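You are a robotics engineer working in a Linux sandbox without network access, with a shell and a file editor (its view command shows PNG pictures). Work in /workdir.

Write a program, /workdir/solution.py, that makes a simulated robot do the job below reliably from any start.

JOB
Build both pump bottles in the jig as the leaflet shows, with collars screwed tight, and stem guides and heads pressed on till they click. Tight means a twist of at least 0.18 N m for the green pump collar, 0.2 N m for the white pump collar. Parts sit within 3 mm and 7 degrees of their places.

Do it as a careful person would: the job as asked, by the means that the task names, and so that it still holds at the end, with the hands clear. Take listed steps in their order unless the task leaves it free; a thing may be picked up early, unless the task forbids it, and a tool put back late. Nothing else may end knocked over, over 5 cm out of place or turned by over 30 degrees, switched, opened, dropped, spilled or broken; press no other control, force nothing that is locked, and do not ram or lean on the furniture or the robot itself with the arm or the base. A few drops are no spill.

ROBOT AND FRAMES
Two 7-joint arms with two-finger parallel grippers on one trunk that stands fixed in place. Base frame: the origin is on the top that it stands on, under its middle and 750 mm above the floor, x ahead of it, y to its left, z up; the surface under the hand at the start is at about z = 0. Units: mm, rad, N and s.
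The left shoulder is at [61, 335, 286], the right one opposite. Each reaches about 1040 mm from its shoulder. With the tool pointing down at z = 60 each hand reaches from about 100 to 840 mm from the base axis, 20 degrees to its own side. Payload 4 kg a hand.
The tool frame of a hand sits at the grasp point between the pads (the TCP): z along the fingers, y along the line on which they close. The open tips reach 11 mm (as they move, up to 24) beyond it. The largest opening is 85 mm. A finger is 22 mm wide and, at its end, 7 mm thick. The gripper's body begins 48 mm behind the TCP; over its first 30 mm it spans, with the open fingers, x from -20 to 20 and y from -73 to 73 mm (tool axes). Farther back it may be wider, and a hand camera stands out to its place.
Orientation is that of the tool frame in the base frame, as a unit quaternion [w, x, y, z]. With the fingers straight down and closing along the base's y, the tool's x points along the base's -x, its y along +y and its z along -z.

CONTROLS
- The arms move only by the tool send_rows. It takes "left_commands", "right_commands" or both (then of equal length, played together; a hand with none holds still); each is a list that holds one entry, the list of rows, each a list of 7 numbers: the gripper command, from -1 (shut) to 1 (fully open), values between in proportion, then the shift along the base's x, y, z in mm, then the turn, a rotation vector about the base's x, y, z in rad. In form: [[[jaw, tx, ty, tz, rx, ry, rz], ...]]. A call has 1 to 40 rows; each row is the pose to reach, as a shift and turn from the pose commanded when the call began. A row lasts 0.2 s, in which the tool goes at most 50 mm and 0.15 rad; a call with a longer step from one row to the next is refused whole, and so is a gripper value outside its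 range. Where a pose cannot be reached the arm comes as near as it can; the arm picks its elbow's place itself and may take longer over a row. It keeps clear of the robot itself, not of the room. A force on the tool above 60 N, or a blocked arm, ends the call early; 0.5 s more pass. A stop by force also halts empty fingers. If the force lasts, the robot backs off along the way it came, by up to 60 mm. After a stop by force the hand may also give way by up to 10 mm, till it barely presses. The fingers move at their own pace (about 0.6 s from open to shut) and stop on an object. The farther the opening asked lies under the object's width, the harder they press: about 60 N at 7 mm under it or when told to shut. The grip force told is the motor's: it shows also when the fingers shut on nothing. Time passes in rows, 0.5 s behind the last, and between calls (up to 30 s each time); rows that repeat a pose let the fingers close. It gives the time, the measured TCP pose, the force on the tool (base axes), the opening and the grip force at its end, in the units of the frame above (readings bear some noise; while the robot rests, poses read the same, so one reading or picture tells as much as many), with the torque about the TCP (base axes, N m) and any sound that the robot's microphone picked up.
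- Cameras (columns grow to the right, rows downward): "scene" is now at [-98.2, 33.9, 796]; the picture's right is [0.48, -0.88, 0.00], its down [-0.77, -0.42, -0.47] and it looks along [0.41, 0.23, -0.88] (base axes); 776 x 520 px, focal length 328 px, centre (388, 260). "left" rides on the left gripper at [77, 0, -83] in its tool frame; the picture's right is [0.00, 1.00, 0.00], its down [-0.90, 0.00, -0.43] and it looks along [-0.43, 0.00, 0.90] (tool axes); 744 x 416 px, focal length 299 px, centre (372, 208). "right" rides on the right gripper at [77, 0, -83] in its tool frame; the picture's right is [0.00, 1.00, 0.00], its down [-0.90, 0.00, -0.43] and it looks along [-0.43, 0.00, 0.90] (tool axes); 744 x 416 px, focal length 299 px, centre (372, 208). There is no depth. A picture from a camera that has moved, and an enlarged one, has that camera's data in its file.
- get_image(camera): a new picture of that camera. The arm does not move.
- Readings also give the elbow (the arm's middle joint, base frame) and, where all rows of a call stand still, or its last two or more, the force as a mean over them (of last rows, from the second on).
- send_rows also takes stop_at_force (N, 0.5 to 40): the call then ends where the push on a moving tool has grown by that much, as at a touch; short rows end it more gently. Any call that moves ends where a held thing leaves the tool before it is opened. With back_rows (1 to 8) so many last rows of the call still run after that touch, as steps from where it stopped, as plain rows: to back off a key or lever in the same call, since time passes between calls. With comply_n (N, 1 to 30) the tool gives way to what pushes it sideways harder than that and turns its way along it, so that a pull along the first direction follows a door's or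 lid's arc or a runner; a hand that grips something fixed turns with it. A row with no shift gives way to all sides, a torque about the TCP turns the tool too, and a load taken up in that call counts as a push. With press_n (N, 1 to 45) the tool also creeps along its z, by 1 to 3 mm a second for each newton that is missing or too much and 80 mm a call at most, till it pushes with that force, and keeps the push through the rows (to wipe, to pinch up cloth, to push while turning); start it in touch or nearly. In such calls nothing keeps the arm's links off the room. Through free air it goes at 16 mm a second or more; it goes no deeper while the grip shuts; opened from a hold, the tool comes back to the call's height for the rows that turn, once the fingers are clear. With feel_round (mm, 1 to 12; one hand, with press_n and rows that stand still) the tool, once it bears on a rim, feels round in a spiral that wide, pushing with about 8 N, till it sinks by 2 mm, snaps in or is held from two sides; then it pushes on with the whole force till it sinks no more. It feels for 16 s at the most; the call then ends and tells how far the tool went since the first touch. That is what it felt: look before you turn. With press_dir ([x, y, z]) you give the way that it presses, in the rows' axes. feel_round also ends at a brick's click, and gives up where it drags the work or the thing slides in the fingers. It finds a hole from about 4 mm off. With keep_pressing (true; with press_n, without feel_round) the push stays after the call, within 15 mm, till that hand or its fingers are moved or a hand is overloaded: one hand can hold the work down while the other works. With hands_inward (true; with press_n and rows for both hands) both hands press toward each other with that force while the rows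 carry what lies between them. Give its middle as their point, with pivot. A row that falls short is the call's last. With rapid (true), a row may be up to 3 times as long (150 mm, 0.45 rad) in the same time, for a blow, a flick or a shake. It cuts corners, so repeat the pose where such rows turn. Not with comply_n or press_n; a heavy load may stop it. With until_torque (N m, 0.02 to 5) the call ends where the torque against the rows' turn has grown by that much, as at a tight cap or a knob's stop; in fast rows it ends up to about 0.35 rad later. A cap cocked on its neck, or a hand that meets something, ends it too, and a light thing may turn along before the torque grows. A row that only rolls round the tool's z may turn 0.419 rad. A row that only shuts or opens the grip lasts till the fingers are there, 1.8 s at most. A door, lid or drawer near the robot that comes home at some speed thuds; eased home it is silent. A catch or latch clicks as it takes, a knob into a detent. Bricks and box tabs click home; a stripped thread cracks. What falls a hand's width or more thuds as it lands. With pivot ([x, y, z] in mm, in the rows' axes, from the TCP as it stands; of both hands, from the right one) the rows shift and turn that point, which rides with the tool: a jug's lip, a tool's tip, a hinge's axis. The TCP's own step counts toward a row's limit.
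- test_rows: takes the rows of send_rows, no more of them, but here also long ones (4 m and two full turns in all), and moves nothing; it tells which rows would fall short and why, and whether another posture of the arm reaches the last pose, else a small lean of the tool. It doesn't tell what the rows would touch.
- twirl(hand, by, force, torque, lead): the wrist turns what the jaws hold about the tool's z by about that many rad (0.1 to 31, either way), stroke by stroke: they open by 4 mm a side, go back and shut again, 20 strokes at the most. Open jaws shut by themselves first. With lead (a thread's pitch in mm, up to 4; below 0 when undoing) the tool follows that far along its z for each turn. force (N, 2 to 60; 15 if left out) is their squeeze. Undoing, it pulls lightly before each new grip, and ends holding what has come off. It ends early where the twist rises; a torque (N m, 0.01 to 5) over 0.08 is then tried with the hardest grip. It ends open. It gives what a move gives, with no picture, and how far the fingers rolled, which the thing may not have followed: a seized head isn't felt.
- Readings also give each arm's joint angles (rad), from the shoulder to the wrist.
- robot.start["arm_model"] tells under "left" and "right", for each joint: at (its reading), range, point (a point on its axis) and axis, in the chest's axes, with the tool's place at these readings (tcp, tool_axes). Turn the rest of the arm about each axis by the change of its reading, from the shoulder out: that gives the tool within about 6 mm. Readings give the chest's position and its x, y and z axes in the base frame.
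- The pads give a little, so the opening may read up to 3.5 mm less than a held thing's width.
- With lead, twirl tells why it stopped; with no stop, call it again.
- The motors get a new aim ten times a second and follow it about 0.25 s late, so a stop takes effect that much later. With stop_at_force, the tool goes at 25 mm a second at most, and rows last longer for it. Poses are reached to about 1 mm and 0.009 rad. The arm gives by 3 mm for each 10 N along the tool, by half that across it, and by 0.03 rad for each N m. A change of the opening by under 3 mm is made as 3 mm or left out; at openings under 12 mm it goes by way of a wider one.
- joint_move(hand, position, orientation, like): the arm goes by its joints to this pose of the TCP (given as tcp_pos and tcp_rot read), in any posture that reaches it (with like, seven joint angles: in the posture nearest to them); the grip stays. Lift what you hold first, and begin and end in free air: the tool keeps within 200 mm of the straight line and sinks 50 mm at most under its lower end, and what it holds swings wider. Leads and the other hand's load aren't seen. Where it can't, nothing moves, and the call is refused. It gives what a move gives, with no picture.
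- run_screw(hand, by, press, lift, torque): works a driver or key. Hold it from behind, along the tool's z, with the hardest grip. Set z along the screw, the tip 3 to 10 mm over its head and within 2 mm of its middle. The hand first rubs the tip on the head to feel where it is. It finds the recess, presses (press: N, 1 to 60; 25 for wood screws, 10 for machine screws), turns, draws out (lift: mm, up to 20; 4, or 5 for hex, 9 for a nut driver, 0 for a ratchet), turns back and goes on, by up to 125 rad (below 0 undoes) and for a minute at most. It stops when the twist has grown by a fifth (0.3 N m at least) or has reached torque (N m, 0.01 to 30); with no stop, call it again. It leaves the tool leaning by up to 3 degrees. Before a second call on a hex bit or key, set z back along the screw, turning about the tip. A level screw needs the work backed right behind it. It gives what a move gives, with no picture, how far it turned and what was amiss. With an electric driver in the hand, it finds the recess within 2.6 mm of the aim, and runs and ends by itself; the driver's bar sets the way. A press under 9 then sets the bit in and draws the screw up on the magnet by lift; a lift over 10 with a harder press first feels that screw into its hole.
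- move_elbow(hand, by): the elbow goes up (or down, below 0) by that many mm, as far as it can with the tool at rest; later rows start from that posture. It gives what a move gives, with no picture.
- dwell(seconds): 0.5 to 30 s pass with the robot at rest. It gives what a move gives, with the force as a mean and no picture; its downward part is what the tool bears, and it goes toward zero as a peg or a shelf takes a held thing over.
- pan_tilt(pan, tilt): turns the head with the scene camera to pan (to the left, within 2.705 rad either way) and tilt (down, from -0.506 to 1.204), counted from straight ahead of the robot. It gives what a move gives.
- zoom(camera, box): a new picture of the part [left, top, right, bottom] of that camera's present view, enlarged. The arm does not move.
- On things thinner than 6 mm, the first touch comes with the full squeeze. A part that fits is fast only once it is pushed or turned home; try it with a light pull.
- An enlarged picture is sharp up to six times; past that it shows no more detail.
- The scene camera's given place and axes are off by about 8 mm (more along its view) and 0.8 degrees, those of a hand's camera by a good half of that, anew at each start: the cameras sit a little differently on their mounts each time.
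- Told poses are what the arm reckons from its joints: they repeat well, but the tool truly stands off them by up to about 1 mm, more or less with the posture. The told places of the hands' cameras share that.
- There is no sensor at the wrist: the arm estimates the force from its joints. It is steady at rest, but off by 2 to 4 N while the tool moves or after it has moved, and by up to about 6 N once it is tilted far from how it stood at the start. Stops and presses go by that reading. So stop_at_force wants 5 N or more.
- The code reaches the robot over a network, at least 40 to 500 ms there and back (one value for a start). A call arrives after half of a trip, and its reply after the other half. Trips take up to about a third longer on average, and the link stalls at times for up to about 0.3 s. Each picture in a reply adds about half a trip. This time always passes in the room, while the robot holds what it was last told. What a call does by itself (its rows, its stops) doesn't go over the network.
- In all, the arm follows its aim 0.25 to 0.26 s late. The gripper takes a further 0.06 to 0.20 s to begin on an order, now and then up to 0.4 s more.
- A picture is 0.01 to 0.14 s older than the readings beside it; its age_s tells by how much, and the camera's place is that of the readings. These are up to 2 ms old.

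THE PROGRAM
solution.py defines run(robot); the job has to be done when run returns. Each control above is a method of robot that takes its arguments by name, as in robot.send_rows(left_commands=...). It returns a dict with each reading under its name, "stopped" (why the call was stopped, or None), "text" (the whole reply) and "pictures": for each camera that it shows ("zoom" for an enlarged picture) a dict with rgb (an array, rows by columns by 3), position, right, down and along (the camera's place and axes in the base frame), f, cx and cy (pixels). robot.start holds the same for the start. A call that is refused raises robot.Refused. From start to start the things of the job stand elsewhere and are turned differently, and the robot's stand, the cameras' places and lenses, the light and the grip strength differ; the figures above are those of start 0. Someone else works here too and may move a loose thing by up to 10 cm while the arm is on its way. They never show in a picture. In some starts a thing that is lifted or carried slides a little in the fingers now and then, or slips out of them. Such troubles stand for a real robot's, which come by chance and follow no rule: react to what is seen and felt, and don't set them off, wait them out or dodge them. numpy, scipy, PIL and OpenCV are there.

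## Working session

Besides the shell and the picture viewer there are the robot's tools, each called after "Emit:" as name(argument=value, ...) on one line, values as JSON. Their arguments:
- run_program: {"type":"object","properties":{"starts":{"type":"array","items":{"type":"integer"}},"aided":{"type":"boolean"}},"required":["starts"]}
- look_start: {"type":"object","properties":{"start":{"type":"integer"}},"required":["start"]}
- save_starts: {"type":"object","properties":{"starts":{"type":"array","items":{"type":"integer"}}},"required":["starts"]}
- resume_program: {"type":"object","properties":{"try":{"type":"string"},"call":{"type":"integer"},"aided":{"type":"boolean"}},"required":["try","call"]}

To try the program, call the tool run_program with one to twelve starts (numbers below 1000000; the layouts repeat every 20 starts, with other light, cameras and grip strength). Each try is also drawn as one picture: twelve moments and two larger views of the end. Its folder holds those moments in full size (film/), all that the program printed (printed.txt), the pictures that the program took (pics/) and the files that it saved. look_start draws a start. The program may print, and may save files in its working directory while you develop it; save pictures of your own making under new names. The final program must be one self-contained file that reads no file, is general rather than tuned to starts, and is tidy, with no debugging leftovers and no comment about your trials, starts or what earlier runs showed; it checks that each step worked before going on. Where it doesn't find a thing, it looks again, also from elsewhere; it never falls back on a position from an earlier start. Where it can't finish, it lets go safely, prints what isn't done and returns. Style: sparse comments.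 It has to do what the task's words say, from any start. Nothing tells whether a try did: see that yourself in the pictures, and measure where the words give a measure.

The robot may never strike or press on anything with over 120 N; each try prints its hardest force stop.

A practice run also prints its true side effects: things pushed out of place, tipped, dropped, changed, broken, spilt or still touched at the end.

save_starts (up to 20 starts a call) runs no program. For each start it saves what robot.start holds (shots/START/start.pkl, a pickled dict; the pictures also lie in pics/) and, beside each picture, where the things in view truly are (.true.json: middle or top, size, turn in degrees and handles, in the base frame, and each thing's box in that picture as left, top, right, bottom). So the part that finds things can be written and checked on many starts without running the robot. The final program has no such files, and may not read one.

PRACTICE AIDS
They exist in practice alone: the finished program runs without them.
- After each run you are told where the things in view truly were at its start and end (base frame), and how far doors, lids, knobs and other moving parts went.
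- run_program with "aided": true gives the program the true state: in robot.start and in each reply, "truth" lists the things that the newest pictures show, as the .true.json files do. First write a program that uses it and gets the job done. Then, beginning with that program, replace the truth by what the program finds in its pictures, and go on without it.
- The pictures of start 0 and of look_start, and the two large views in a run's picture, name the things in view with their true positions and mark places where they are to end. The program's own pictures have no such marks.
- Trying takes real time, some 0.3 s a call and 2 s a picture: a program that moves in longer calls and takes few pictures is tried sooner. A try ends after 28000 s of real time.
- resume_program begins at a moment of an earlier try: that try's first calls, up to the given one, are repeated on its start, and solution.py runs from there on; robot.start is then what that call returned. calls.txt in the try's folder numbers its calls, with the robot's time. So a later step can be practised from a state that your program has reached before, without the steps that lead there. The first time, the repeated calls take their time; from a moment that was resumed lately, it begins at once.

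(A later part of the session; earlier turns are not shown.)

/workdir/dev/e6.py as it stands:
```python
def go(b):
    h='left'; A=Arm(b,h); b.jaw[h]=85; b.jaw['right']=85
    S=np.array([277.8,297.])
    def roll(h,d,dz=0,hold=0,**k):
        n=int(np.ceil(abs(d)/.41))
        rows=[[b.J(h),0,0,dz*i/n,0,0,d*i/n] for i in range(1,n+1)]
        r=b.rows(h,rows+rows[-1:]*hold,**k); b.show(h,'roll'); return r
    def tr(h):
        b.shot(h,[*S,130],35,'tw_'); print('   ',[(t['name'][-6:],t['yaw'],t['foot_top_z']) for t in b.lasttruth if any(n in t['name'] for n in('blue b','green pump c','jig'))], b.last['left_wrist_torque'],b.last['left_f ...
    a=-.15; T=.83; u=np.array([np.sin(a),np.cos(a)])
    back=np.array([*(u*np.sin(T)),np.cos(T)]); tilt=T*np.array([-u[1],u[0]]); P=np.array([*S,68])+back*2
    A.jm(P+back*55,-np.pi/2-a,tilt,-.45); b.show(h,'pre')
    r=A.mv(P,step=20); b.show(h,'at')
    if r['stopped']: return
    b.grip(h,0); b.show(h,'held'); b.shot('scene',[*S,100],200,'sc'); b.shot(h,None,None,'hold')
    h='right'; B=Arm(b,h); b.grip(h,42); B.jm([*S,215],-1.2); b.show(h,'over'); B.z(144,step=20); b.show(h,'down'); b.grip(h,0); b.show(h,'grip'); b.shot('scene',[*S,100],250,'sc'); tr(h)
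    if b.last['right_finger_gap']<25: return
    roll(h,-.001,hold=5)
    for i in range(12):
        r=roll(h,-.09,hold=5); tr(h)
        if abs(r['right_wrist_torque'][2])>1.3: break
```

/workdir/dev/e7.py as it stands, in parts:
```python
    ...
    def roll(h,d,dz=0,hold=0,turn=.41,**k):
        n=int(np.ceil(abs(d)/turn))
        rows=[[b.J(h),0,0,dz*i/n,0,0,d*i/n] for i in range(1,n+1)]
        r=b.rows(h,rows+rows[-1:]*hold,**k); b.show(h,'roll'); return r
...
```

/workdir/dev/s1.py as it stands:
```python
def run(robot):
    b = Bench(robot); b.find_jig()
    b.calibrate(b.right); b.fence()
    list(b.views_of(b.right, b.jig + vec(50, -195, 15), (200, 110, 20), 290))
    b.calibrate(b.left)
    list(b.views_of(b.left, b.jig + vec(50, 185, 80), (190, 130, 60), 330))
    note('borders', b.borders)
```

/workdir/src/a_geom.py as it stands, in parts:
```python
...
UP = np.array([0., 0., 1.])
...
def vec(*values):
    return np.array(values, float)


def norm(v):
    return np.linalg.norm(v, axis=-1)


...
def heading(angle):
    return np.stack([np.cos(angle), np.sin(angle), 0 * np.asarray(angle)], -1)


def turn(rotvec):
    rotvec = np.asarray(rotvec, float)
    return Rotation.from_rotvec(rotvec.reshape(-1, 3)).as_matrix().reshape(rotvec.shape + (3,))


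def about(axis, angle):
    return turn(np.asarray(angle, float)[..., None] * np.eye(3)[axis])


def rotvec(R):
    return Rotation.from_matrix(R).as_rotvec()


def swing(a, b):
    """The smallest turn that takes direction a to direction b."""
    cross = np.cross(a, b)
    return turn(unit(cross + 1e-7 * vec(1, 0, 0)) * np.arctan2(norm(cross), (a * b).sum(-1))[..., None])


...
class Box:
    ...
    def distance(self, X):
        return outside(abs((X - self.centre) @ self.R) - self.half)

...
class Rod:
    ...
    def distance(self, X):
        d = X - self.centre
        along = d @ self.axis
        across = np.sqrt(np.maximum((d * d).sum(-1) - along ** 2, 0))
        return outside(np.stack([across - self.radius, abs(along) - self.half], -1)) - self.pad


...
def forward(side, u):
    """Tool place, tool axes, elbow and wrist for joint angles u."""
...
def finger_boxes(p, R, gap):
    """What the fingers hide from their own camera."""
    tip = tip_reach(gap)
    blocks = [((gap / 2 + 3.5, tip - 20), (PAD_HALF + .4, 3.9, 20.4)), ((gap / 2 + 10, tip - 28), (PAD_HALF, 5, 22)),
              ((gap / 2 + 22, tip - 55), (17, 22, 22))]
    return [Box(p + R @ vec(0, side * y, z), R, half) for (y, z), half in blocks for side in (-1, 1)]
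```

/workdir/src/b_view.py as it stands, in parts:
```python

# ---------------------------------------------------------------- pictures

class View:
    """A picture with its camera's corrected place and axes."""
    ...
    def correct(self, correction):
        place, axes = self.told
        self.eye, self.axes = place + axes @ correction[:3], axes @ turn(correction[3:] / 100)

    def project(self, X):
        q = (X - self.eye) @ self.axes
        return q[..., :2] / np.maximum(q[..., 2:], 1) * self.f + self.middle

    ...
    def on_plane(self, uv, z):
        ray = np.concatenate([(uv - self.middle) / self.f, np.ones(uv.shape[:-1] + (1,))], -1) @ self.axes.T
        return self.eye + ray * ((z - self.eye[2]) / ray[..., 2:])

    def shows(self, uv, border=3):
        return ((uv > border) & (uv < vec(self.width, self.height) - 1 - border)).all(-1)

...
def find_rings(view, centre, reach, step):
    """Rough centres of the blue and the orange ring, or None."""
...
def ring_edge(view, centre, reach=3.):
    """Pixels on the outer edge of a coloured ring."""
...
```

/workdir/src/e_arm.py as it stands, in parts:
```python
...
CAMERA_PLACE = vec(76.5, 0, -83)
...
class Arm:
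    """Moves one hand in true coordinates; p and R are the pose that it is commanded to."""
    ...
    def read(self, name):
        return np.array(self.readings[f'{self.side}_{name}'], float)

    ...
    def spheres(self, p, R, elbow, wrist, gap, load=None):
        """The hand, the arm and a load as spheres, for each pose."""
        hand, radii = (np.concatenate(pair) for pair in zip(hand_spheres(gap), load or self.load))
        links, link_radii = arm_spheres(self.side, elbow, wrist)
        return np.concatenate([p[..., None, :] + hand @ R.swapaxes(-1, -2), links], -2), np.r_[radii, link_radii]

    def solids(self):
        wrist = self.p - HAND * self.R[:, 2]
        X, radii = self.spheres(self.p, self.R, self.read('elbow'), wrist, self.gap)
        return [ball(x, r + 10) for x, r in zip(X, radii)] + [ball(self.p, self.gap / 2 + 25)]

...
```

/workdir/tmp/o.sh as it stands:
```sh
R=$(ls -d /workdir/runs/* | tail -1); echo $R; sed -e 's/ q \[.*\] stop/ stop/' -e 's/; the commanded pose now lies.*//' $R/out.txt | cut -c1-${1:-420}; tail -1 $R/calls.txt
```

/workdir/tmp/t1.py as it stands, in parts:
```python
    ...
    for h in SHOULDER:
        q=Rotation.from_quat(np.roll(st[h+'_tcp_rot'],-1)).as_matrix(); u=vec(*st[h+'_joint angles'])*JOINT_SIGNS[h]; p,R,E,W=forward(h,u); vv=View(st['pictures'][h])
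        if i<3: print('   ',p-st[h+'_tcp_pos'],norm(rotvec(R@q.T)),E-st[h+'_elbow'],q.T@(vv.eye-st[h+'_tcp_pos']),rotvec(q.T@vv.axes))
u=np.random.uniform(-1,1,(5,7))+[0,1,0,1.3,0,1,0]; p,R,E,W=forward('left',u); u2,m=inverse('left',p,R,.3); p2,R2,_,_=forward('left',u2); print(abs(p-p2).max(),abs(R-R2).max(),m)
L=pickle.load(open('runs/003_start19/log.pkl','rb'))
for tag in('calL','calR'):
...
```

Emit:
run_program(starts=[0,5,10], aided=true)

```text
start 0: the program ran to its end; ended at 27 s after 6 calls; force stops 0; side effects: none; picture: runs/022_start0/film.png
truly, at the start (base frame, mm): empty blue bottle middle [312.0, 334.0, 61.0], turned 77.0 degrees; pump chamber middle [323.0, 485.0, 78.0], turned 0.0 degrees; pump spring middle [273.0, 36.0, 21.0], turned 19.0 degrees; pump piston middle [216.0, 50.0, 33.0], turned 152.0 degrees; pump chamber middle [323.0, 415.0, 78.0], turned 0.0 degrees; pump spring middle [226.0, -14.0, 15.0], turned -84.0 degrees; pump piston middle [131.0, 119.0, 33.0], turned -24.0 degrees; green pump collar middle [312.0, -25.0, 9.0], turned 109.0 degrees; green stem guide middle [306.0, 98.0, 12.0], turned 3.0 degrees; green spout head middle [348.0, 52.0, 23.0], turned -87.0 degrees; white pump collar middle [266.0, 96.0, 15.0], turned 3.0 degrees; white stem guide middle [215.0, 110.0, 12.0], turned 175.0 degrees; white spout head middle [345.0, 112.0, 23.0], turned -87.0 degrees; green pump head middle [667.0, 449.0, 160.0], slid to -0.0 (shut 0.0, open 11.0); green pump swivel middle [667.0, 446.0, 136.0], turned to 0.0 degrees (shut 0.0, open 90.0); dust cap middle [644.0, 531.0, 108.0], turned -106.0 degrees
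truly, at the end (base frame, mm): empty blue bottle middle [312.0, 334.0, 61.0], turned 77.0 degrees; pump chamber middle [323.0, 485.0, 78.0], turned 0.0 degrees; pump spring middle [273.0, 36.0, 21.0], turned 19.0 degrees; pump piston middle [216.0, 50.0, 33.0], turned 152.0 degrees; empty brown bottle middle [154.0, 506.0, 67.0], turned 115.0 degrees; pump chamber middle [323.0, 415.0, 78.0], turned 0.0 degrees; pump spring middle [226.0, -14.0, 15.0], turned -84.0 degrees; pump piston middle [131.0, 119.0, 33.0], turned -24.0 degrees; green pump collar middle [312.0, -25.0, 9.0], turned 109.0 degrees; green stem guide middle [306.0, 98.0, 12.0], turned 3.0 degrees; green spout head middle [348.0, 52.0, 23.0], turned -87.0 degrees; white pump collar middle [266.0, 96.0, 15.0], turned 3.0 degrees; white stem guide middle [215.0, 110.0, 12.0], turned 175.0 degrees; white spout head middle [345.0, 112.0, 23.0], turned -87.0 degrees; pump jig middle [178.0, 250.0, 16.0], turned -90.0 degrees; chamber board middle [248.0, 450.0, 64.0], turned -90.0 degrees
truly, parts that move: green pump head slides from 0 (shut) to 11 (open) mm: -0 at the start, -0 to -0 on the way, -0 at the end; green pump swivel turns from 0 (shut) to 90 (open) degrees: 0 at the start, 0 to 0 on the way, 0 at the end
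    raise Trouble(f'no free way for the {self.side} arm')
<run_path>.Trouble: no free way for the right arm
[7 26s] cpu 1

start 5: the program ran to its end; ended at 130 s after 33 calls; force stops 0; side effects: none; picture: runs/022_start5/film.png
truly, at the start (base frame, mm): empty blue bottle middle [169.0, 313.0, 65.0], turned 175.0 degrees; pump chamber middle [365.0, 385.0, 78.0], turned 5.0 degrees; pump spring middle [237.0, -114.0, 15.0], turned 134.0 degrees; pump piston middle [221.0, -31.0, 33.0], turned 98.0 degrees; empty brown bottle middle [207.0, 398.0, 67.0], turned 91.0 degrees; pump chamber middle [371.0, 315.0, 78.0], turned 5.0 degrees; pump spring middle [244.0, 20.0, 21.0], turned 53.0 degrees; pump piston middle [257.0, -27.0, 33.0], turned 29.0 degrees; green pump collar middle [397.0, -122.0, 9.0], turned -145.0 degrees; green stem guide middle [357.0, -10.0, 12.0], turned -4.0 degrees; green spout head middle [393.0, -61.0, 23.0], turned -94.0 degrees; white pump collar middle [317.0, -8.0, 15.0], turned -4.0 degrees; white stem guide middle [310.0, -46.0, 12.0], turned -94.0 degrees; white spout head middle [397.0, -1.0, 23.0], turned -94.0 degrees; pump leaflet middle [571.0, -2.0, 133.0], turned -99.0 degrees; pink spray button middle [502.0, -345.0, 106.0], slid to -0.0 (shut 0.0, open 6.0)
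truly, at the end (base frame, mm): empty blue bottle middle [169.0, 313.0, 65.0], turned 175.0 degrees; pump chamber middle [365.0, 385.0, 78.0], turned 5.0 degrees; pump spring middle [237.0, -114.0, 15.0], turned 134.0 degrees; pump piston middle [221.0, -31.0, 33.0], turned 98.0 degrees; empty brown bottle middle [207.0, 398.0, 67.0], turned 91.0 degrees; pump chamber middle [371.0, 315.0, 78.0], turned 5.0 degrees; pump spring middle [244.0, 20.0, 21.0], turned 53.0 degrees; pump piston middle [257.0, -27.0, 33.0], turned 29.0 degrees; green pump collar middle [397.0, -122.0, 9.0], turned -145.0 degrees; green stem guide middle [357.0, -10.0, 12.0], turned -4.0 degrees; green spout head middle [393.0, -61.0, 23.0], turned -94.0 degrees; white pump collar middle [317.0, -8.0, 15.0], turned -4.0 degrees; white stem guide middle [310.0, -46.0, 12.0], turned -94.0 degrees; white spout head middle [397.0, -1.0, 23.0], turned -94.0 degrees; pump jig middle [228.0, 150.0, 16.0], turned -90.0 degrees; pump parts board middle [295.0, -31.0, 10.0], turned -94.0 degrees
truly, parts that move: pink spray button slides from 0 (shut) to 6 (open) mm: -0 at the start, -0 to -0 on the way, -0 at the end
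    raise Trouble(f'the {arm.side} camera does not see the jig well')
<run_path>.Trouble: the left camera does not see the jig well
[34 130s] cpu 3

start 10: the program ran to its end; ended at 65 s after 17 calls; force stops 0; side effects: none; picture: runs/022_start10/film.png
truly, at the start (base frame, mm): empty blue bottle middle [354.0, 446.0, 67.0], turned 164.0 degrees; pump chamber middle [430.0, 528.0, 78.0], turned 3.0 degrees; valve ball middle [252.0, 135.0, 17.0], turned 0.0 degrees; pump spring middle [261.0, 25.0, 15.0], turned 98.0 degrees; pump piston middle [370.0, 167.0, 33.0], turned -31.0 degrees; empty brown bottle middle [335.0, 525.0, 67.0], turned 3.0 degrees; pump chamber middle [434.0, 458.0, 78.0], turned 3.0 degrees; valve ball middle [252.0, 75.0, 17.0], turned 0.0 degrees; pump spring middle [404.0, 190.0, 7.0], turned 0.0 degrees; pump piston middle [271.0, 184.0, 6.0], turned 109.0 degrees; green pump collar middle [434.0, 27.0, 9.0], turned -86.0 degrees; green stem guide middle [412.0, 135.0, 12.0], turned 0.0 degrees; green spout head middle [452.0, 87.0, 23.0], turned -90.0 degrees; white pump collar middle [322.0, 35.0, 12.0], turned -168.0 degrees; white stem guide middle [379.0, 41.0, 10.0], turned -34.0 degrees; white spout head middle [325.0, 92.0, 17.0], turned -20.0 degrees
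truly, at the end (base frame, mm): empty blue bottle middle [354.0, 446.0, 67.0], turned 164.0 degrees; pump chamber middle [430.0, 528.0, 78.0], turned 3.0 degrees; valve ball middle [252.0, 135.0, 17.0], turned 0.0 degrees; pump spring middle [261.0, 25.0, 15.0], turned 98.0 degrees; pump piston middle [370.0, 167.0, 33.0], turned -31.0 degrees; empty brown bottle middle [335.0, 525.0, 67.0], turned 3.0 degrees; pump chamber middle [434.0, 458.0, 78.0], turned 3.0 degrees; valve ball middle [252.0, 75.0, 17.0], turned 0.0 degrees; pump spring middle [404.0, 190.0, 7.0], turned 0.0 degrees; pump piston middle [271.0, 184.0, 6.0], turned 109.0 degrees; green pump collar middle [434.0, 27.0, 9.0], turned -86.0 degrees; green stem guide middle [412.0, 135.0, 12.0], turned 0.0 degrees; green spout head middle [452.0, 87.0, 23.0], turned -90.0 degrees; white pump collar middle [322.0, 35.0, 12.0], turned -168.0 degrees; white stem guide middle [379.0, 41.0, 10.0], turned -34.0 degrees; white spout head middle [325.0, 92.0, 17.0], turned -20.0 degrees
    raise Trouble(f'no free way for the {self.side} arm')
<run_path>.Trouble: no free way for the right arm
[18 65s] cpu 2
```

```bash
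cd /workdir; for s in 0 5 10; do grep -v '^  \|Traceback' runs/022_start$s/out.txt | cut -c1-260; echo; done
```

```text
[4 14s] cal right [144.57 215.35 140.16] [ 1.33  0.53 -0.01  1.84  0.45  0.41  0.97] True
[7 26s] cal right [218.99 302.49 180.48] [ 1.29  1.09  0.05  0.46  0.02  1.71 -2.61] True
<run_path>.Trouble: no free way for the right arm
[7 26s] cpu 1

[4 12s] cal right [164.75  98.97 125.78] [ 2.08  0.48 -0.92  2.34  1.74  0.34 -0.29] True
[7 21s] cal right [264.56 194.   178.33] [ 1.16  0.83  0.05  1.03 -0.01  1.45 -2.73] True
[10 27s] cal right [310.87 128.75 117.71] [ 0.85  1.    0.07  1.    0.28  1.58 -1.48] True
[10 27s] fit [228.89 198.43 229.64 104.43] [ 1.93 -2.58  3.52 -0.39  0.01 -0.39] 0.079
[12 40s] cal right [309.37 170.02 164.48] [ 0.88  0.88 -0.01  1.08  0.43  1.46  2.68] True
[12 40s] fit [228.88 198.31 229.65 104.31] [ 2.36 -2.23  3.44 -0.26 -0.18 -0.57] 0.078
[13 44s] view right [361.88 -29.68 202.07] [0.56 0.59 0.02 1.48 0.28 1.4  2.02]
[15 53s] view right [328.27 -20.49 212.68] [ 0.83  0.58  0.03  1.43 -0.    1.48 -0.69]
[17 56s] view right [230.24 -20.5  212.68] [ 1.29  0.34  0.04  1.83 -0.33  1.18 -0.1 ]
[19 64s] view right [218.45 -35.44 210.58] [ 1.36  0.08  0.02  2.2  -0.5   0.76 -2.56]
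[23 77s] cal left [224.7  166.68 153.16] [-1.13  0.09 -0.1   2.45  0.55  0.7   0.69] True
[25 84s] cal left [269.05 105.15 177.67] [-0.09  0.49 -1.04  1.98  0.45  1.11  2.57] True
[28 100s] cal left [186.76  63.59 104.56] [-1.39  0.68  0.03  1.83  0.23  1.21 -2.25] True
[28 100s] fit [229.07 196.88 228.5  102.88] [ 3.19 -2.38 -5.24  0.9  -0.09 -0.24] 0.06
[30 114s] cal left [212.42  72.56 167.92] [-1.33  0.39 -0.09  2.01  0.42  1.11  2.21] True
[30 114s] fit [226.31 197.48 229.89 103.55] [ 11.2  -24.48 -16.11  -7.23  -1.7   -4.7 ] 1.258
[32 118s] cal left [248.28 179.84 149.08] [-0.82  0.06  0.05  2.43  0.14  0.59  1.47] True
[32 118s] fit [222.99 195.27 226.77 101.34] [ 22.99 -19.83 -13.12  -4.33  -6.76  -6.32] 2.372
[34 130s] cal left [186.6   82.09 122.61] [-1.34  0.46  0.03  2.05  0.23  0.99 -2.24] True
[34 130s] fit [224.38 196.49 237.47 103.4 ] [  4.2    3.57  -2.9    5.18   4.31 -15.92] 2.425
<run_path>.Trouble: the left camera does not see the jig well
[34 130s] cpu 3

[4 13s] cal right [241.66 250.89 139.75] [1.13 0.65 0.02 1.61 0.44 0.56 0.84] True
[6 19s] cal right [276.64 318.24 189.01] [ 1.39  0.98 -0.5   0.73  0.46  1.42  2.63] True
[8 32s] cal right [345.53 253.28 123.17] [ 0.92  1.09  0.05  0.71  0.33  1.48 -1.45] True
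[8 32s] fit [276.45 346.94 276.68 252.94] [-0.8  -2.48  8.8   0.17 -0.27 -1.17] 0.045
[10 45s] cal right [336.48 290.25 178.11] [ 1.14  0.99 -0.5   0.81  0.82  1.46  2.65] True
[10 45s] fit [276.36 347.04 276.81 253.04] [-0.77 -3.04  9.17 -0.05 -0.25 -1.51] 0.088
[11 48s] view right [409.33 119.15 202.13] [ 0.74  0.91 -0.01  0.86  0.34  1.65  2.24]
[13 57s] view right [409.13  90.94 202.22] [ 0.75  0.94  0.01  0.79  0.23  1.77 -0.78]
[15 60s] view right [277.44 128.15 212.77] [ 1.3   0.67  0.02  1.27 -0.31  1.4  -0.2 ]
[17 65s] view right [250.11  -0.86 173.11] [ 0.24  0.41  1.26  2.44 -1.6   0.7   1.16]
<run_path>.Trouble: no free way for the right arm
[18 65s] cpu 2
```

```bash
cd /workdir; ls runs/022_start5/pics | tr '\n' ' '; head -5 runs/022_start5/calls.txt; cat > tmp/rp.py <<'EOF'
"""replay helpers: from tmp.rp import *"""
import pickle,glob,os,sys,time,re
import numpy as np, cv2
np.set_printoptions(precision=2,suppress=True,linewidth=220)
def note(*a): print(*a)
for _f in sorted(glob.glob('/workdir/src/?_*.py')): exec(compile(open(_f).read(),_f,'exec'))
def folder(r): return r if os.path.isdir(r) else sorted(glob.glob('/workdir/runs/'+r+'*'))[-1]
class End(Exception): pass
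class Replay:
    class Refused(Exception): pass
    def __init__(s,run):
        s.dir=folder(run); s.all=pickle.load(open(s.dir+'/log.pkl','rb')); s.log=[0]
        s.files={}
        for f in glob.glob(s.dir+'/pics/*.png'):
            n,c=os.path.basename(f)[:-4].split('_'); s.files[int(n),c]=f
        s.order=sorted(k for k in s.files if k[0]>0)
        mine=[(i,c) for i,l in enumerate(s.all) if i and not isinstance(l[2],str) for c in l[2]['pictures']]
        s.map=dict(zip(mine,s.order)); s.start=s.reply(0)
    def reply(s,i):
        r=dict(s.all[i][2]); r['pictures']={c:dict(p,rgb=cv2.imread(s.files[s.map[i,c] if i else (0,c)])[:,:,::-1].copy()) for c,p in r['pictures'].items()}
        return r
    def __getattr__(s,name):
        def g(**k):
            i=len(s.log)
            if i>=len(s.all) or s.all[i][0]!=name: raise End(f'{i} {name} {k}')
            s.log.append(0)
            if isinstance(s.all[i][2],str): raise s.Refused(s.all[i][2])
            return s.reply(i)
        return g
    def zooms(s): return [i for i,l in enumerate(s.all) if l[0]=='zoom']
    def view(s,i,correction=np.zeros(6)):
        r=s.reply(i); v=View(r['pictures']['zoom'],correction); v.side=h=s.all[i][1]['camera']; v.truth=r.get('truth'); v.index=i
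        if h!='scene':
            mount=Rotation.from_quat(np.roll(s.start[h+'_tcp_rot'],-1)).as_matrix().T@View(s.start['pictures'][h]).axes
            R=v.told[1]@mount.T; v.hand=v.told[0]-R@CAMERA_PLACE,R; v.gap=r[h+'_finger_gap']; v.screens=finger_boxes(*v.hand,v.gap)
        return v
def montage(ims,n=3,w=560,out='/workdir/tmp/a.png'):
    a=[cv2.resize(np.ascontiguousarray(im[:,:,::-1]),(w,int(w*im.shape[0]/im.shape[1])),interpolation=cv2.INTER_AREA) for im in ims]
    h=max(x.shape[0] for x in a); a=[np.pad(x,((0,h-x.shape[0]),(0,0),(0,0))) for x in a]
    while len(a)%n: a.append(0*a[0])
    cv2.imwrite(out,np.vstack([np.hstack(a[i:i+n]) for i in range(0,len(a),n)]))
EOF
python3 -c "
from tmp.rp import *
r=Replay('022_start5'); montage([r.view(i).rgb for i in r.zooms()][:12],4,480)
"
```

```text
000_left.json 000_left.png 000_right.json 000_right.png 000_scene.json 000_scene.png 005_zoom.json 005_zoom.png 009_zoom.json 009_zoom.png 013_zoom.json 013_zoom.png 016_zoom.json 016_zoom.png 018_zoom.json 018_zoom.png 021_zoom.json 021_zoom.png 023_zoom.json 023_zoom.png 026_zoom.json 026_zoom.png 030_zoom.json 030_zoom.png 033_zoom.json 033_zoom.png 038_zoom.json 038_zoom.png 041_zoom.json 041_zoom.png 043_zoom.json 043_zoom.png 046_zoom.json 046_zoom.png 1 5.1 s joint_move
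2 12.2 s joint_move
3 12.4 s zoom
4 17.9 s joint_move
5 21.3 s joint_moveTraceback (most recent call last):
  File "<string>", line 3, in <module>
    r=Replay('022_start5'); montage([r.view(i).rgb for i in r.zooms()][:12],4,480)
                                     ~~~~~~^^^
  File "/workdir/tmp/rp.py", line 35, in view
    R=v.told[1]@mount.T; v.hand=v.told[0]-R@CAMERA_PLACE,R; v.gap=r[h+'_finger_gap']; v.screens=finger_boxes(*v.hand,v.gap)
                                                                  ~^^^^^^^^^^^^^^^^^
KeyError: 'right_finger_gap'
```

View /workdir/tmp/a.png

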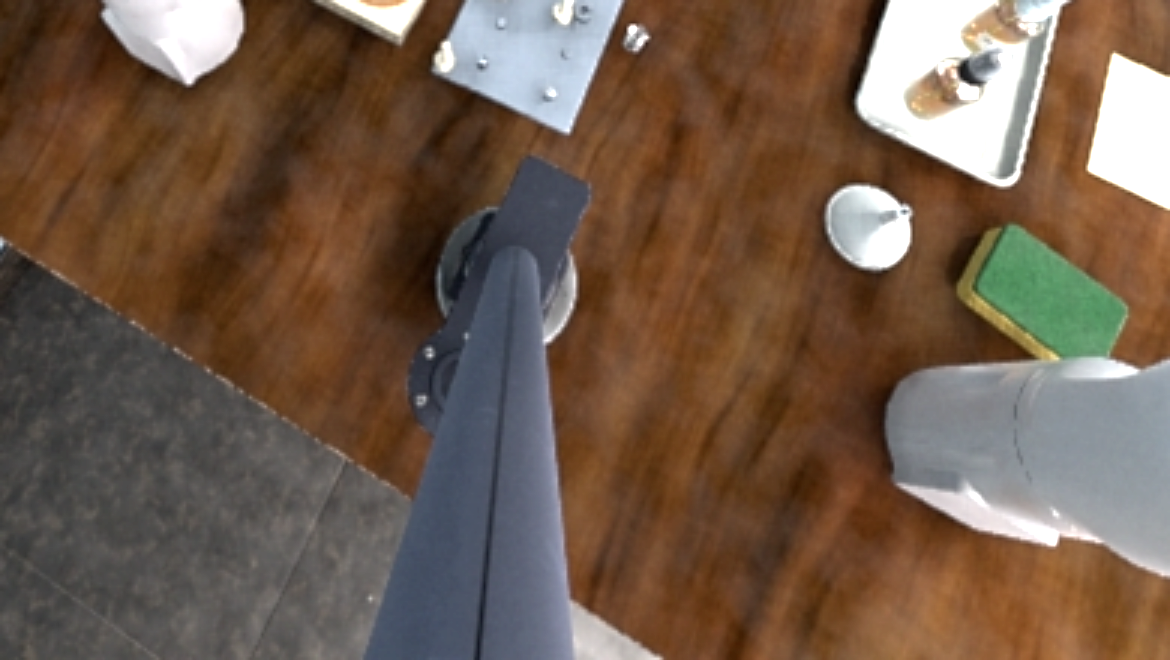

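```bash
cd /workdir; python3 - <<'EOF'
s=open('tmp/rp.py').read()
s=s.replace("v.gap=r[h+'_finger_gap']","v.state=s.state(i); v.gap=v.state[h+'_finger_gap']")
s=s.replace("    def zooms(s)","    def state(s,i): return next(l[2] for l in s.all[i::-1] if not isinstance(l[2],str) and 'left_tcp_pos' in l[2])\n    def zooms(s)")
open('tmp/rp.py','w').write(s)
EOF
python3 -c "
from tmp.rp import *
r=Replay('022_start5'); montage([r.view(i).rgb for i in r.zooms()][:12],4,480)
print(r.all[3][2].keys(), r.all[3][2]['text'][:200]); print(r.all[2][2]['text'][-400:])
for i in r.zooms():
    v=r.view(i); c=r.all[i-1][1]; q=lambda x:Rotation.from_quat(np.roll(x,-1)).as_matrix()
    print(i,v.side,vec(*v.state[v.side+'_tcp_pos'])-c['position'],v.hand[0]-c['position'],100*rotvec(q(v.state[v.side+'_tcp_rot'])@q(c['orientation']).T),100*rotvec(v.hand[1]@q(c['orientation']).T), vec(*v.state[v.side+'_joint angles'])-c['like'])
"
```

```text
dict_keys(['stopped', 'text', '1.67 times; it has an f, cx and cy of its own', 'truth', 'pictures']) 1.67 times; it has an f, cx and cy of its own
2]
right_tcp_rot: [-0.241, 0.967, -0.022, 0.081]
right_ft_force: [1.5, 2.7, 0.8]
right_wrist_torque: [-0.29, 0.4, 0.11]
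right_finger_gap: 85.1
right_grasp_force: 0.0
right_joint angles: [2.075, 0.485, 0.915, 2.344, -1.744, 0.335, 0.293]
right_elbow: [-30.0, -149.8, 656.2]
chest position: [0.1, 0.1, 285.7]
chest axes: [[1.0, 0.0, 0.0], [0.0, 1.0, 0.0], [0.0, 0.0, 1.0]]
head pan, tilt: [0.41, 0.958]
3 right [-0.7  -0.29  0.06] [0.74 1.19 0.71] [-0.02  0.03 -0.41] [-0.12 -0.24 -0.32] [-0.01 -0.05 -0.02  0.02  0.01 -0.04  0.01]
6 right [-0.13  0.34 -0.35] [0.2  1.17 0.04] [0.09 0.24 0.33] [0.01 0.23 0.33] [-0.03  0.   -0.05 -0.    0.03  0.   -0.02]
9 right [-0.59 -0.29  0.46] [0.4  1.26 0.53] [0.   0.19 0.14] [0.12 0.04 0.08] [-0.03  0.   -0.07 -0.    0.05 -0.01 -0.03]
11 right [-0.38 -0.28 -0.12] [0.4  0.37 0.13] [ 0.22 -0.31  0.34] [ 0.25 -0.45  0.48] [ 0.   -0.    0.01  0.01 -0.01 -0.    0.01]
13 right [ 0.32 -0.12 -0.17] [ 0.55  0.61 -0.35] [ 0.25 -0.16  0.12] [ 0.   -0.26  0.44] [-0.01 -0.   -0.02 -0.    0.01 -0.   -0.  ]
15 right [-0.07 -0.01  0.22] [0.79 1.86 0.22] [-0.14 -0.44 -0.34] [ 0.02 -0.56 -0.32] [-0.02  0.   -0.03  0.    0.02 -0.   -0.02]
17 right [ 0.06  0.3  -0.18] [0.87 1.95 0.02] [-0.07 -0.01 -0.34] [ 0.02  0.   -0.25] [-0.03  0.   -0.04 -0.    0.01  0.01 -0.01]
19 right [-0.25 -0.16 -0.18] [0.42 0.76 0.08] [ 0.24  0.02 -0.4 ] [ 0.07  0.04 -0.27] [-0.03  0.   -0.02  0.    0.   -0.   -0.  ]
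22 left [ 0.16 -0.32  0.05] [ 0.82 -0.37 -0.05] [-0.03  0.05  0.3 ] [-0.03 -0.08  0.28] [-0.1   0.   -0.1  -0.    0.01  0.01 -0.01]
24 left [-0.35  0.09  0.07] [ 0.16  0.23 -0.29] [0.01 0.07 0.3 ] [-0.04 -0.09  0.19] [ 0.02  0.03  0.01 -0.02  0.03  0.   -0.01]
27 left [-0.21 -0.28 -0.3 ] [ 1.04  0.14 -0.43] [-0.06  0.14 -0.54] [ 0.11  0.11 -0.32] [ 0.02 -0.    0.03  0.   -0.01 -0.    0.03]
29 left [ 0.05  0.05 -0.12] [ 0.32  0.15 -0.22] [-0.03 -0.14  0.47] [ 0.   -0.11  0.52] [-0.07  0.   -0.09 -0.01  0.03  0.02 -0.03]
31 left [0.01 0.28 0.07] [ 0.69 -0.2  -0.28] [-0.25  0.24  0.33] [-0.26  0.08  0.2 ] [ 0.04 -0.    0.05  0.   -0.01 -0.    0.02]
33 left [ 0.39 -0.09 -0.06] [ 1.48  0.22 -0.11] [ 0.12  0.54 -0.1 ] [ 0.23  0.49 -0.29] [ 0.01  0.    0.03 -0.   -0.01  0.    0.03]
```

View /workdir/tmp/a.png

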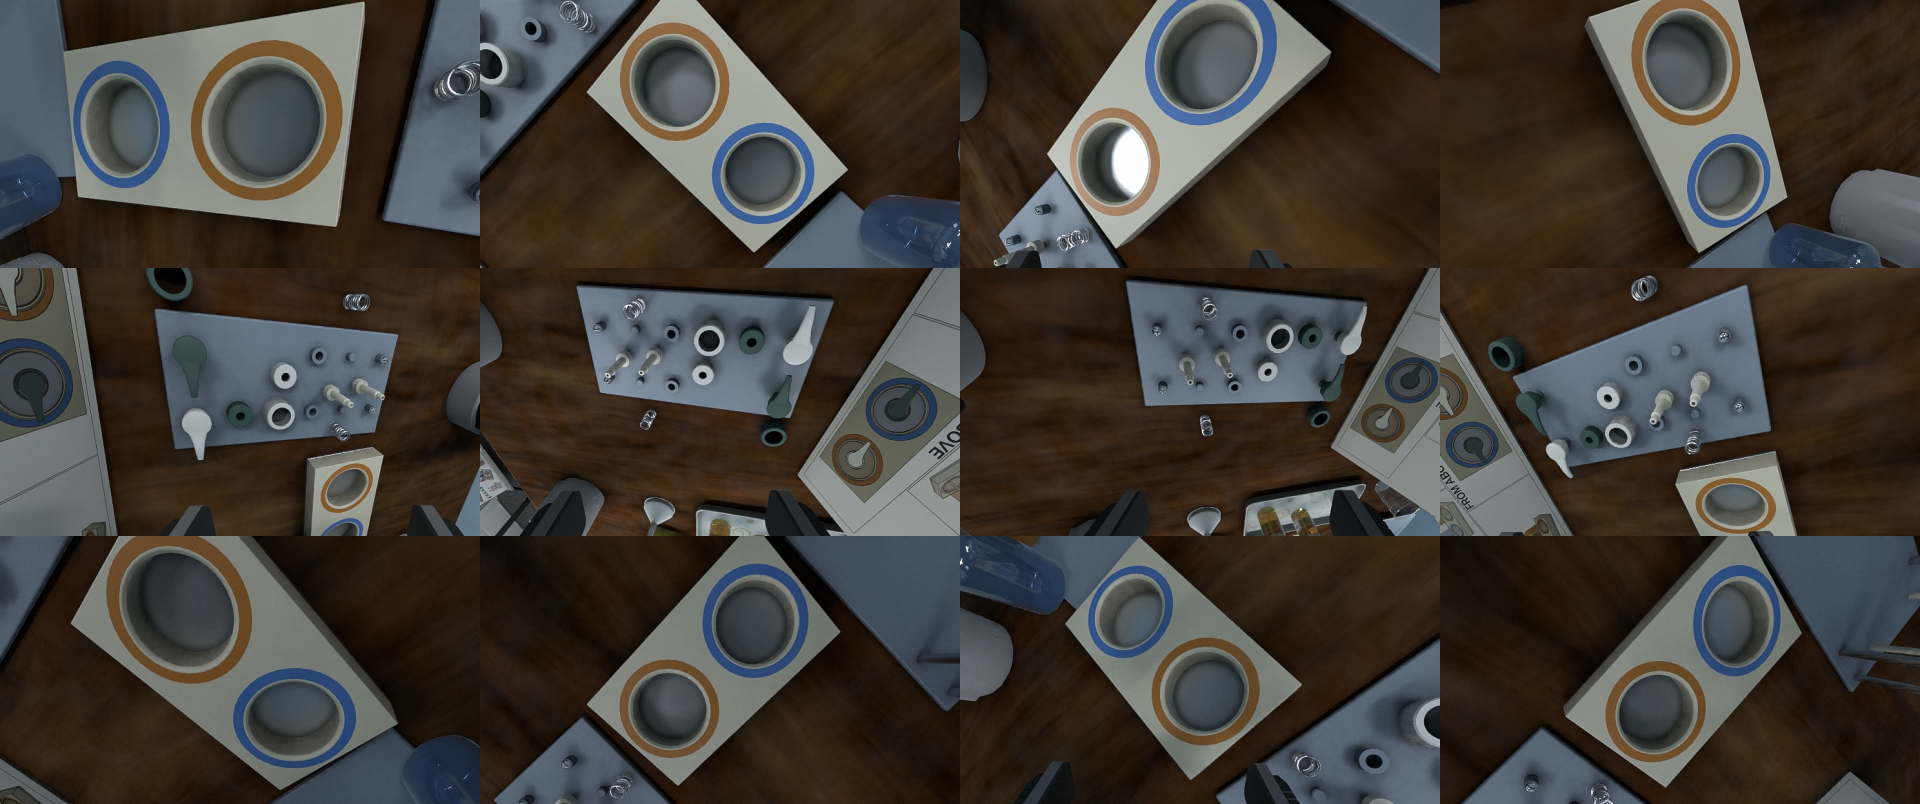

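```bash
cd /workdir; cat > tmp/t2.py <<'EOF'
from tmp.rp import *
rng=np.random.default_rng(0)
def trial(plan,freeR,sz):
    S=np.array([[0,47,32.],[0,-47,32]]); V=[];E=[]
    for (ax,ay,dist,roll,slant,az) in plan:
        out=heading(az)*np.sin(slant)+UP*np.cos(slant)
        C=swing(UP,out)@about(2,roll)@np.diag([1.,-1,-1])@about(1,ax)@about(0,ay)
        eye=vec(0,0,32)+dist*out
        mk=lambda e,C:View(dict(rgb=np.zeros((416,744,3)),f=299,cx=372,cy=208,position=e,right=C[:,0],down=C[:,1],along=C[:,2]))
        t=mk(eye+rng.normal(0,.1,3),C@turn(rng.normal(0,.0003,3))); V.append(mk(eye,C))
        e=[t.project(c+(40+rng.normal(0,.05))*heading(np.linspace(0,6.28,60))) for c in S]; E.append([x[t.shows(x)&(x[:,1]<260)] for x in e])
    def mis(x):
        p=[x[5:]/vec(3,3,5,.6,.6,.6)*.6,[(x[3]-40)/(.15 if freeR else .001)*.6,(x[4]-32)/sz*.6]]
        s=vec(x[0],x[1],x[4])+np.outer([.5,-.5],94*heading(x[2]))
        for v,e in zip(V,E):
            v.correct(x[5:]); p+=[norm(v.on_plane(uv,x[4])-c)-x[3] for uv,c in zip(e,s)]
        return np.concatenate(p)
    x=least_squares(mis,[0,0,1.57,40,32,0,0,0,0,0,0]).x
    P=vec(0,-30,128); return np.r_[x[5:8]+np.cross(x[8:]/100,P), x[8:]*3, x[0],x[4]-32]
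pi=np.pi
plans={'old':[(0,-.28,200,0,.45,0),(0,-.28,240,1.7,0,0),(0,-.28,200,3.4,.45,2),(0,-.28,240,1.7,.4,1)],
'A':[(.45,-.2,190,1.57,.45,1.57),(-.45,-.2,190,1.57,.45,-1.57),(0,-.25,150,-1.57,0,0),(0,-.25,280,-1.57,.3,0)],
'A2':[(-.45,-.2,190,1.57,.45,1.57),(.45,-.2,190,1.57,.45,-1.57),(0,-.25,150,-1.57,0,0),(0,-.25,280,-1.57,.3,0)],
'B':[(-.45,-.2,200,1.57,.45,1.57),(.45,-.2,200,1.57,.45,-1.57),(-.45,-.2,200,-1.57,.45,-1.57),(.45,-.2,200,-1.57,.45,1.57)],
'C':[(-.45,-.2,250,1.57,.45,1.57),(.45,-.2,250,1.57,.45,-1.57),(0,-.25,140,1.57,.45,0),(0,-.25,140,-1.57,.45,pi)],
'C2':[(-.45,-.2,250,1.57,.45,1.57),(.45,-.2,250,1.57,.45,-1.57),(0,-.25,140,1.57,.45,pi),(0,-.25,140,-1.57,.45,0)],
'D':[(-.45,-.2,250,1.57,.45,1.57),(.45,-.2,250,1.57,.45,-1.57),(0,-.25,160,1.57,.4,pi),(0,-.25,160,0,.4,0),(0,-.25,160,-1.57,.4,0)],
'E':[(-.45,-.2,260,1.57,.3,1.57),(.45,-.2,260,1.57,.3,-1.57),(0,-.25,160,1.57,.2,pi),(0,-.25,160,-.5,.2,0)],
}
for k,p in plans.items():
    print(k,np.sqrt((np.array([trial(p,True,.3) for _ in range(25)])**2).mean(0)))
L=pickle.load(open('runs/003_start19/log.pkl','rb'))
for tag in('calL','calR'):
    V=[View(l['pic']) for l in L if l['tag']==tag]; ro=[find_rings(v,vec(278,250,0),130,1.) for v in V]; k=[i for i in range(len(V)) if ro[i] is not None]
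    V=[V[i] for i in k]; E=[[ring_edge(v,c) for c in ro[i]] for v,i in zip(V,k)]
    def mis(x):
        p=[]; s=vec(x[0],x[1],x[4])+np.outer([.5,-.5],x[11]*heading(x[2]))
        for v,e in zip(V,E):
            v.correct(x[5:11]); p+=[norm(v.on_plane(uv,x[4])-c)-x[3] for uv,c in zip(e,s)]
        return np.concatenate(p)
    x=least_squares(mis,[278,250,1.57,40,32,0,0,0,0,0,0,94],loss='soft_l1',f_scale=.3).x; print(x,np.median(abs(mis(x))))
EOF
python3 -m tmp.t2
```

```text
old [0.18 0.14 0.24 0.49 0.41 0.88 0.06 0.21]
A [0.08 0.12 0.12 0.33 0.18 0.24 0.06 0.03]
A2 [0.12 0.09 0.09 0.3  0.35 0.25 0.07 0.08]
B [0.09 0.05 0.08 0.05 0.23 0.16 0.04 0.07]
C [0.1  0.07 0.12 0.26 0.29 0.25 0.06 0.09]
C2 [0.09 0.1  0.1  0.29 0.22 0.25 0.08 0.1 ]
D [0.12 0.1  0.1  0.33 0.28 0.24 0.07 0.09]
E [0.1  0.12 0.14 0.36 0.34 0.23 0.11 0.13]
[277.55 249.89   1.57  39.79  31.82  -1.25   4.46  -0.56  -0.1    0.68   0.64  93.89] 0.15848966258919717
[278.35 249.71   1.57  40.12  33.11   0.22   1.23  -5.09   0.16  -1.42   0.35  94.61] 0.11471705334255233
```

```bash
cd /workdir; cat > tmp/t3.py <<'EOF'
from tmp.rp import *
import tmp.rp as m
exec(open('dev/s1.py').read(),m.__dict__)
m.note=lambda *a:None
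old=Arm.way_is_free
def w(self,u,v,solids):
    ok=old(self,u,v,solids)
    if not ok:
        p,R,e,wr=forward(self.side,u+np.linspace(0,1,25)[:,None]*(v-u)); X,r=self.spheres(p,R,e,wr,self.gap)
        D=np.array([s.distance(X)-r for s in solids]); k,t,j=np.unravel_index(D.argmin(),D.shape)
        print('blocked',u,v,D.min().round(),'solid',solids[k].centre,'t',t,'sphere',j,X[t,j])
    return ok
Arm.way_is_free=w
for s in sys.argv[1:]:
    try: m.run(Replay(s))
    except Exception as e: print(repr(e)[:200])
EOF
python3 -m tmp.t3 022_start0 022_start10
```

```text
blocked [ 1.33  0.53 -0.01  1.84  0.45  0.41  0.97] [ 1.3   1.09 -0.    0.46  0.06  1.71 -2.62] -26.0 solid [ 60.  330.  157.9] t 17 sphere 4 [121.66 328.09 269.23]
blocked [ 1.29  1.09  0.05  0.46  0.02  1.71 -2.61] [ 1.09  1.08 -0.    0.73  0.3   1.57 -1.68] 10.0 solid [263.  506.   72.5] t 18 sphere 9 [265.08 327.6  163.76]
blocked [ 1.29  1.09  0.05  0.46  0.02  1.71 -2.61] [ 0.89  0.74  0.02  0.81  0.12  1.5  -2.03] 9.0 solid [399.33 304.34 601.52] t 13 sphere 8 [362.04 239.03 553.75]
blocked [ 1.29  1.09  0.05  0.46  0.02  1.71 -2.61] [ 0.59  0.39  0.01  1.02  0.08  1.37 -1.91] 6.0 solid [399.33 304.34 601.52] t 7 sphere 8 [352.59 239.72 569.64]
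blocked [ 1.29  1.09  0.05  0.46  0.02  1.71 -2.61] [ 0.64  0.4   0.02  0.95  0.01  1.4  -2.14] 4.0 solid [383.33 305.71 618.26] t 7 sphere 8 [343.97 243.95 575.13]
blocked [ 1.29  1.09  0.05  0.46  0.02  1.71 -2.61] [ 0.55  0.39 -0.    1.09  0.15  1.34 -1.68] 7.0 solid [399.33 304.34 601.52] t 7 sphere 8 [361.13 235.24 564.14]
blocked [ 1.29  1.09  0.05  0.46  0.02  1.71 -2.61] [ 0.   -0.3   0.    1.45  0.    1.1  -1.68] 6.0 solid [383.33 305.71 618.26] t 4 sphere 8 [355.4  229.08 587.13]
Trouble('no free way for the right arm')
blocked [ 0.24  0.41  1.26  2.44 -1.6   0.7   1.16] [ 0.   -0.3   0.    1.45  0.    1.1   1.16] 5.0 solid [ 635.   -614.98  135.  ] t 6 sphere 2 [ 332.29 -106.6   291.92]
blocked [ 0.24  0.41  1.26  2.44 -1.6   0.7   1.16] [ 0.09 -0.03  0.47  1.82 -0.6   0.95  1.16] 5.0 solid [ 635.   -614.98  135.  ] t 9 sphere 2 [ 327.1  -103.16  287.08]
blocked [ 0.24  0.41  1.26  2.44 -1.6   0.7   1.16] [ 0.06 -0.12  0.32  1.7  -0.4   1.    1.16] 5.0 solid [ 635.   -614.98  135.  ] t 8 sphere 2 [ 332.29 -106.6   291.92]
blocked [ 0.24  0.41  1.26  2.44 -1.6   0.7   1.16] [ 0.12  0.06  0.63  1.95 -0.8   0.9   1.16] 5.0 solid [ 635.   -614.98  135.  ] t 11 sphere 2 [ 325.33 -102.03  285.5 ]
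blocked [ 0.24  0.41  1.26  2.44 -1.6   0.7   1.16] [ 0.   -0.3   0.    1.45  0.    1.1   1.16] 5.0 solid [ 635.   -614.98  135.  ] t 6 sphere 2 [ 332.29 -106.6   291.92]
blocked [ 0.24  0.41  1.26  2.44 -1.6   0.7   1.16] [ 0.   -0.3   0.    1.45  0.    1.1   1.16] 5.0 solid [ 635.   -614.98  135.  ] t 6 sphere 2 [ 332.29 -106.6   291.92]
Trouble('no free way for the right arm')
```

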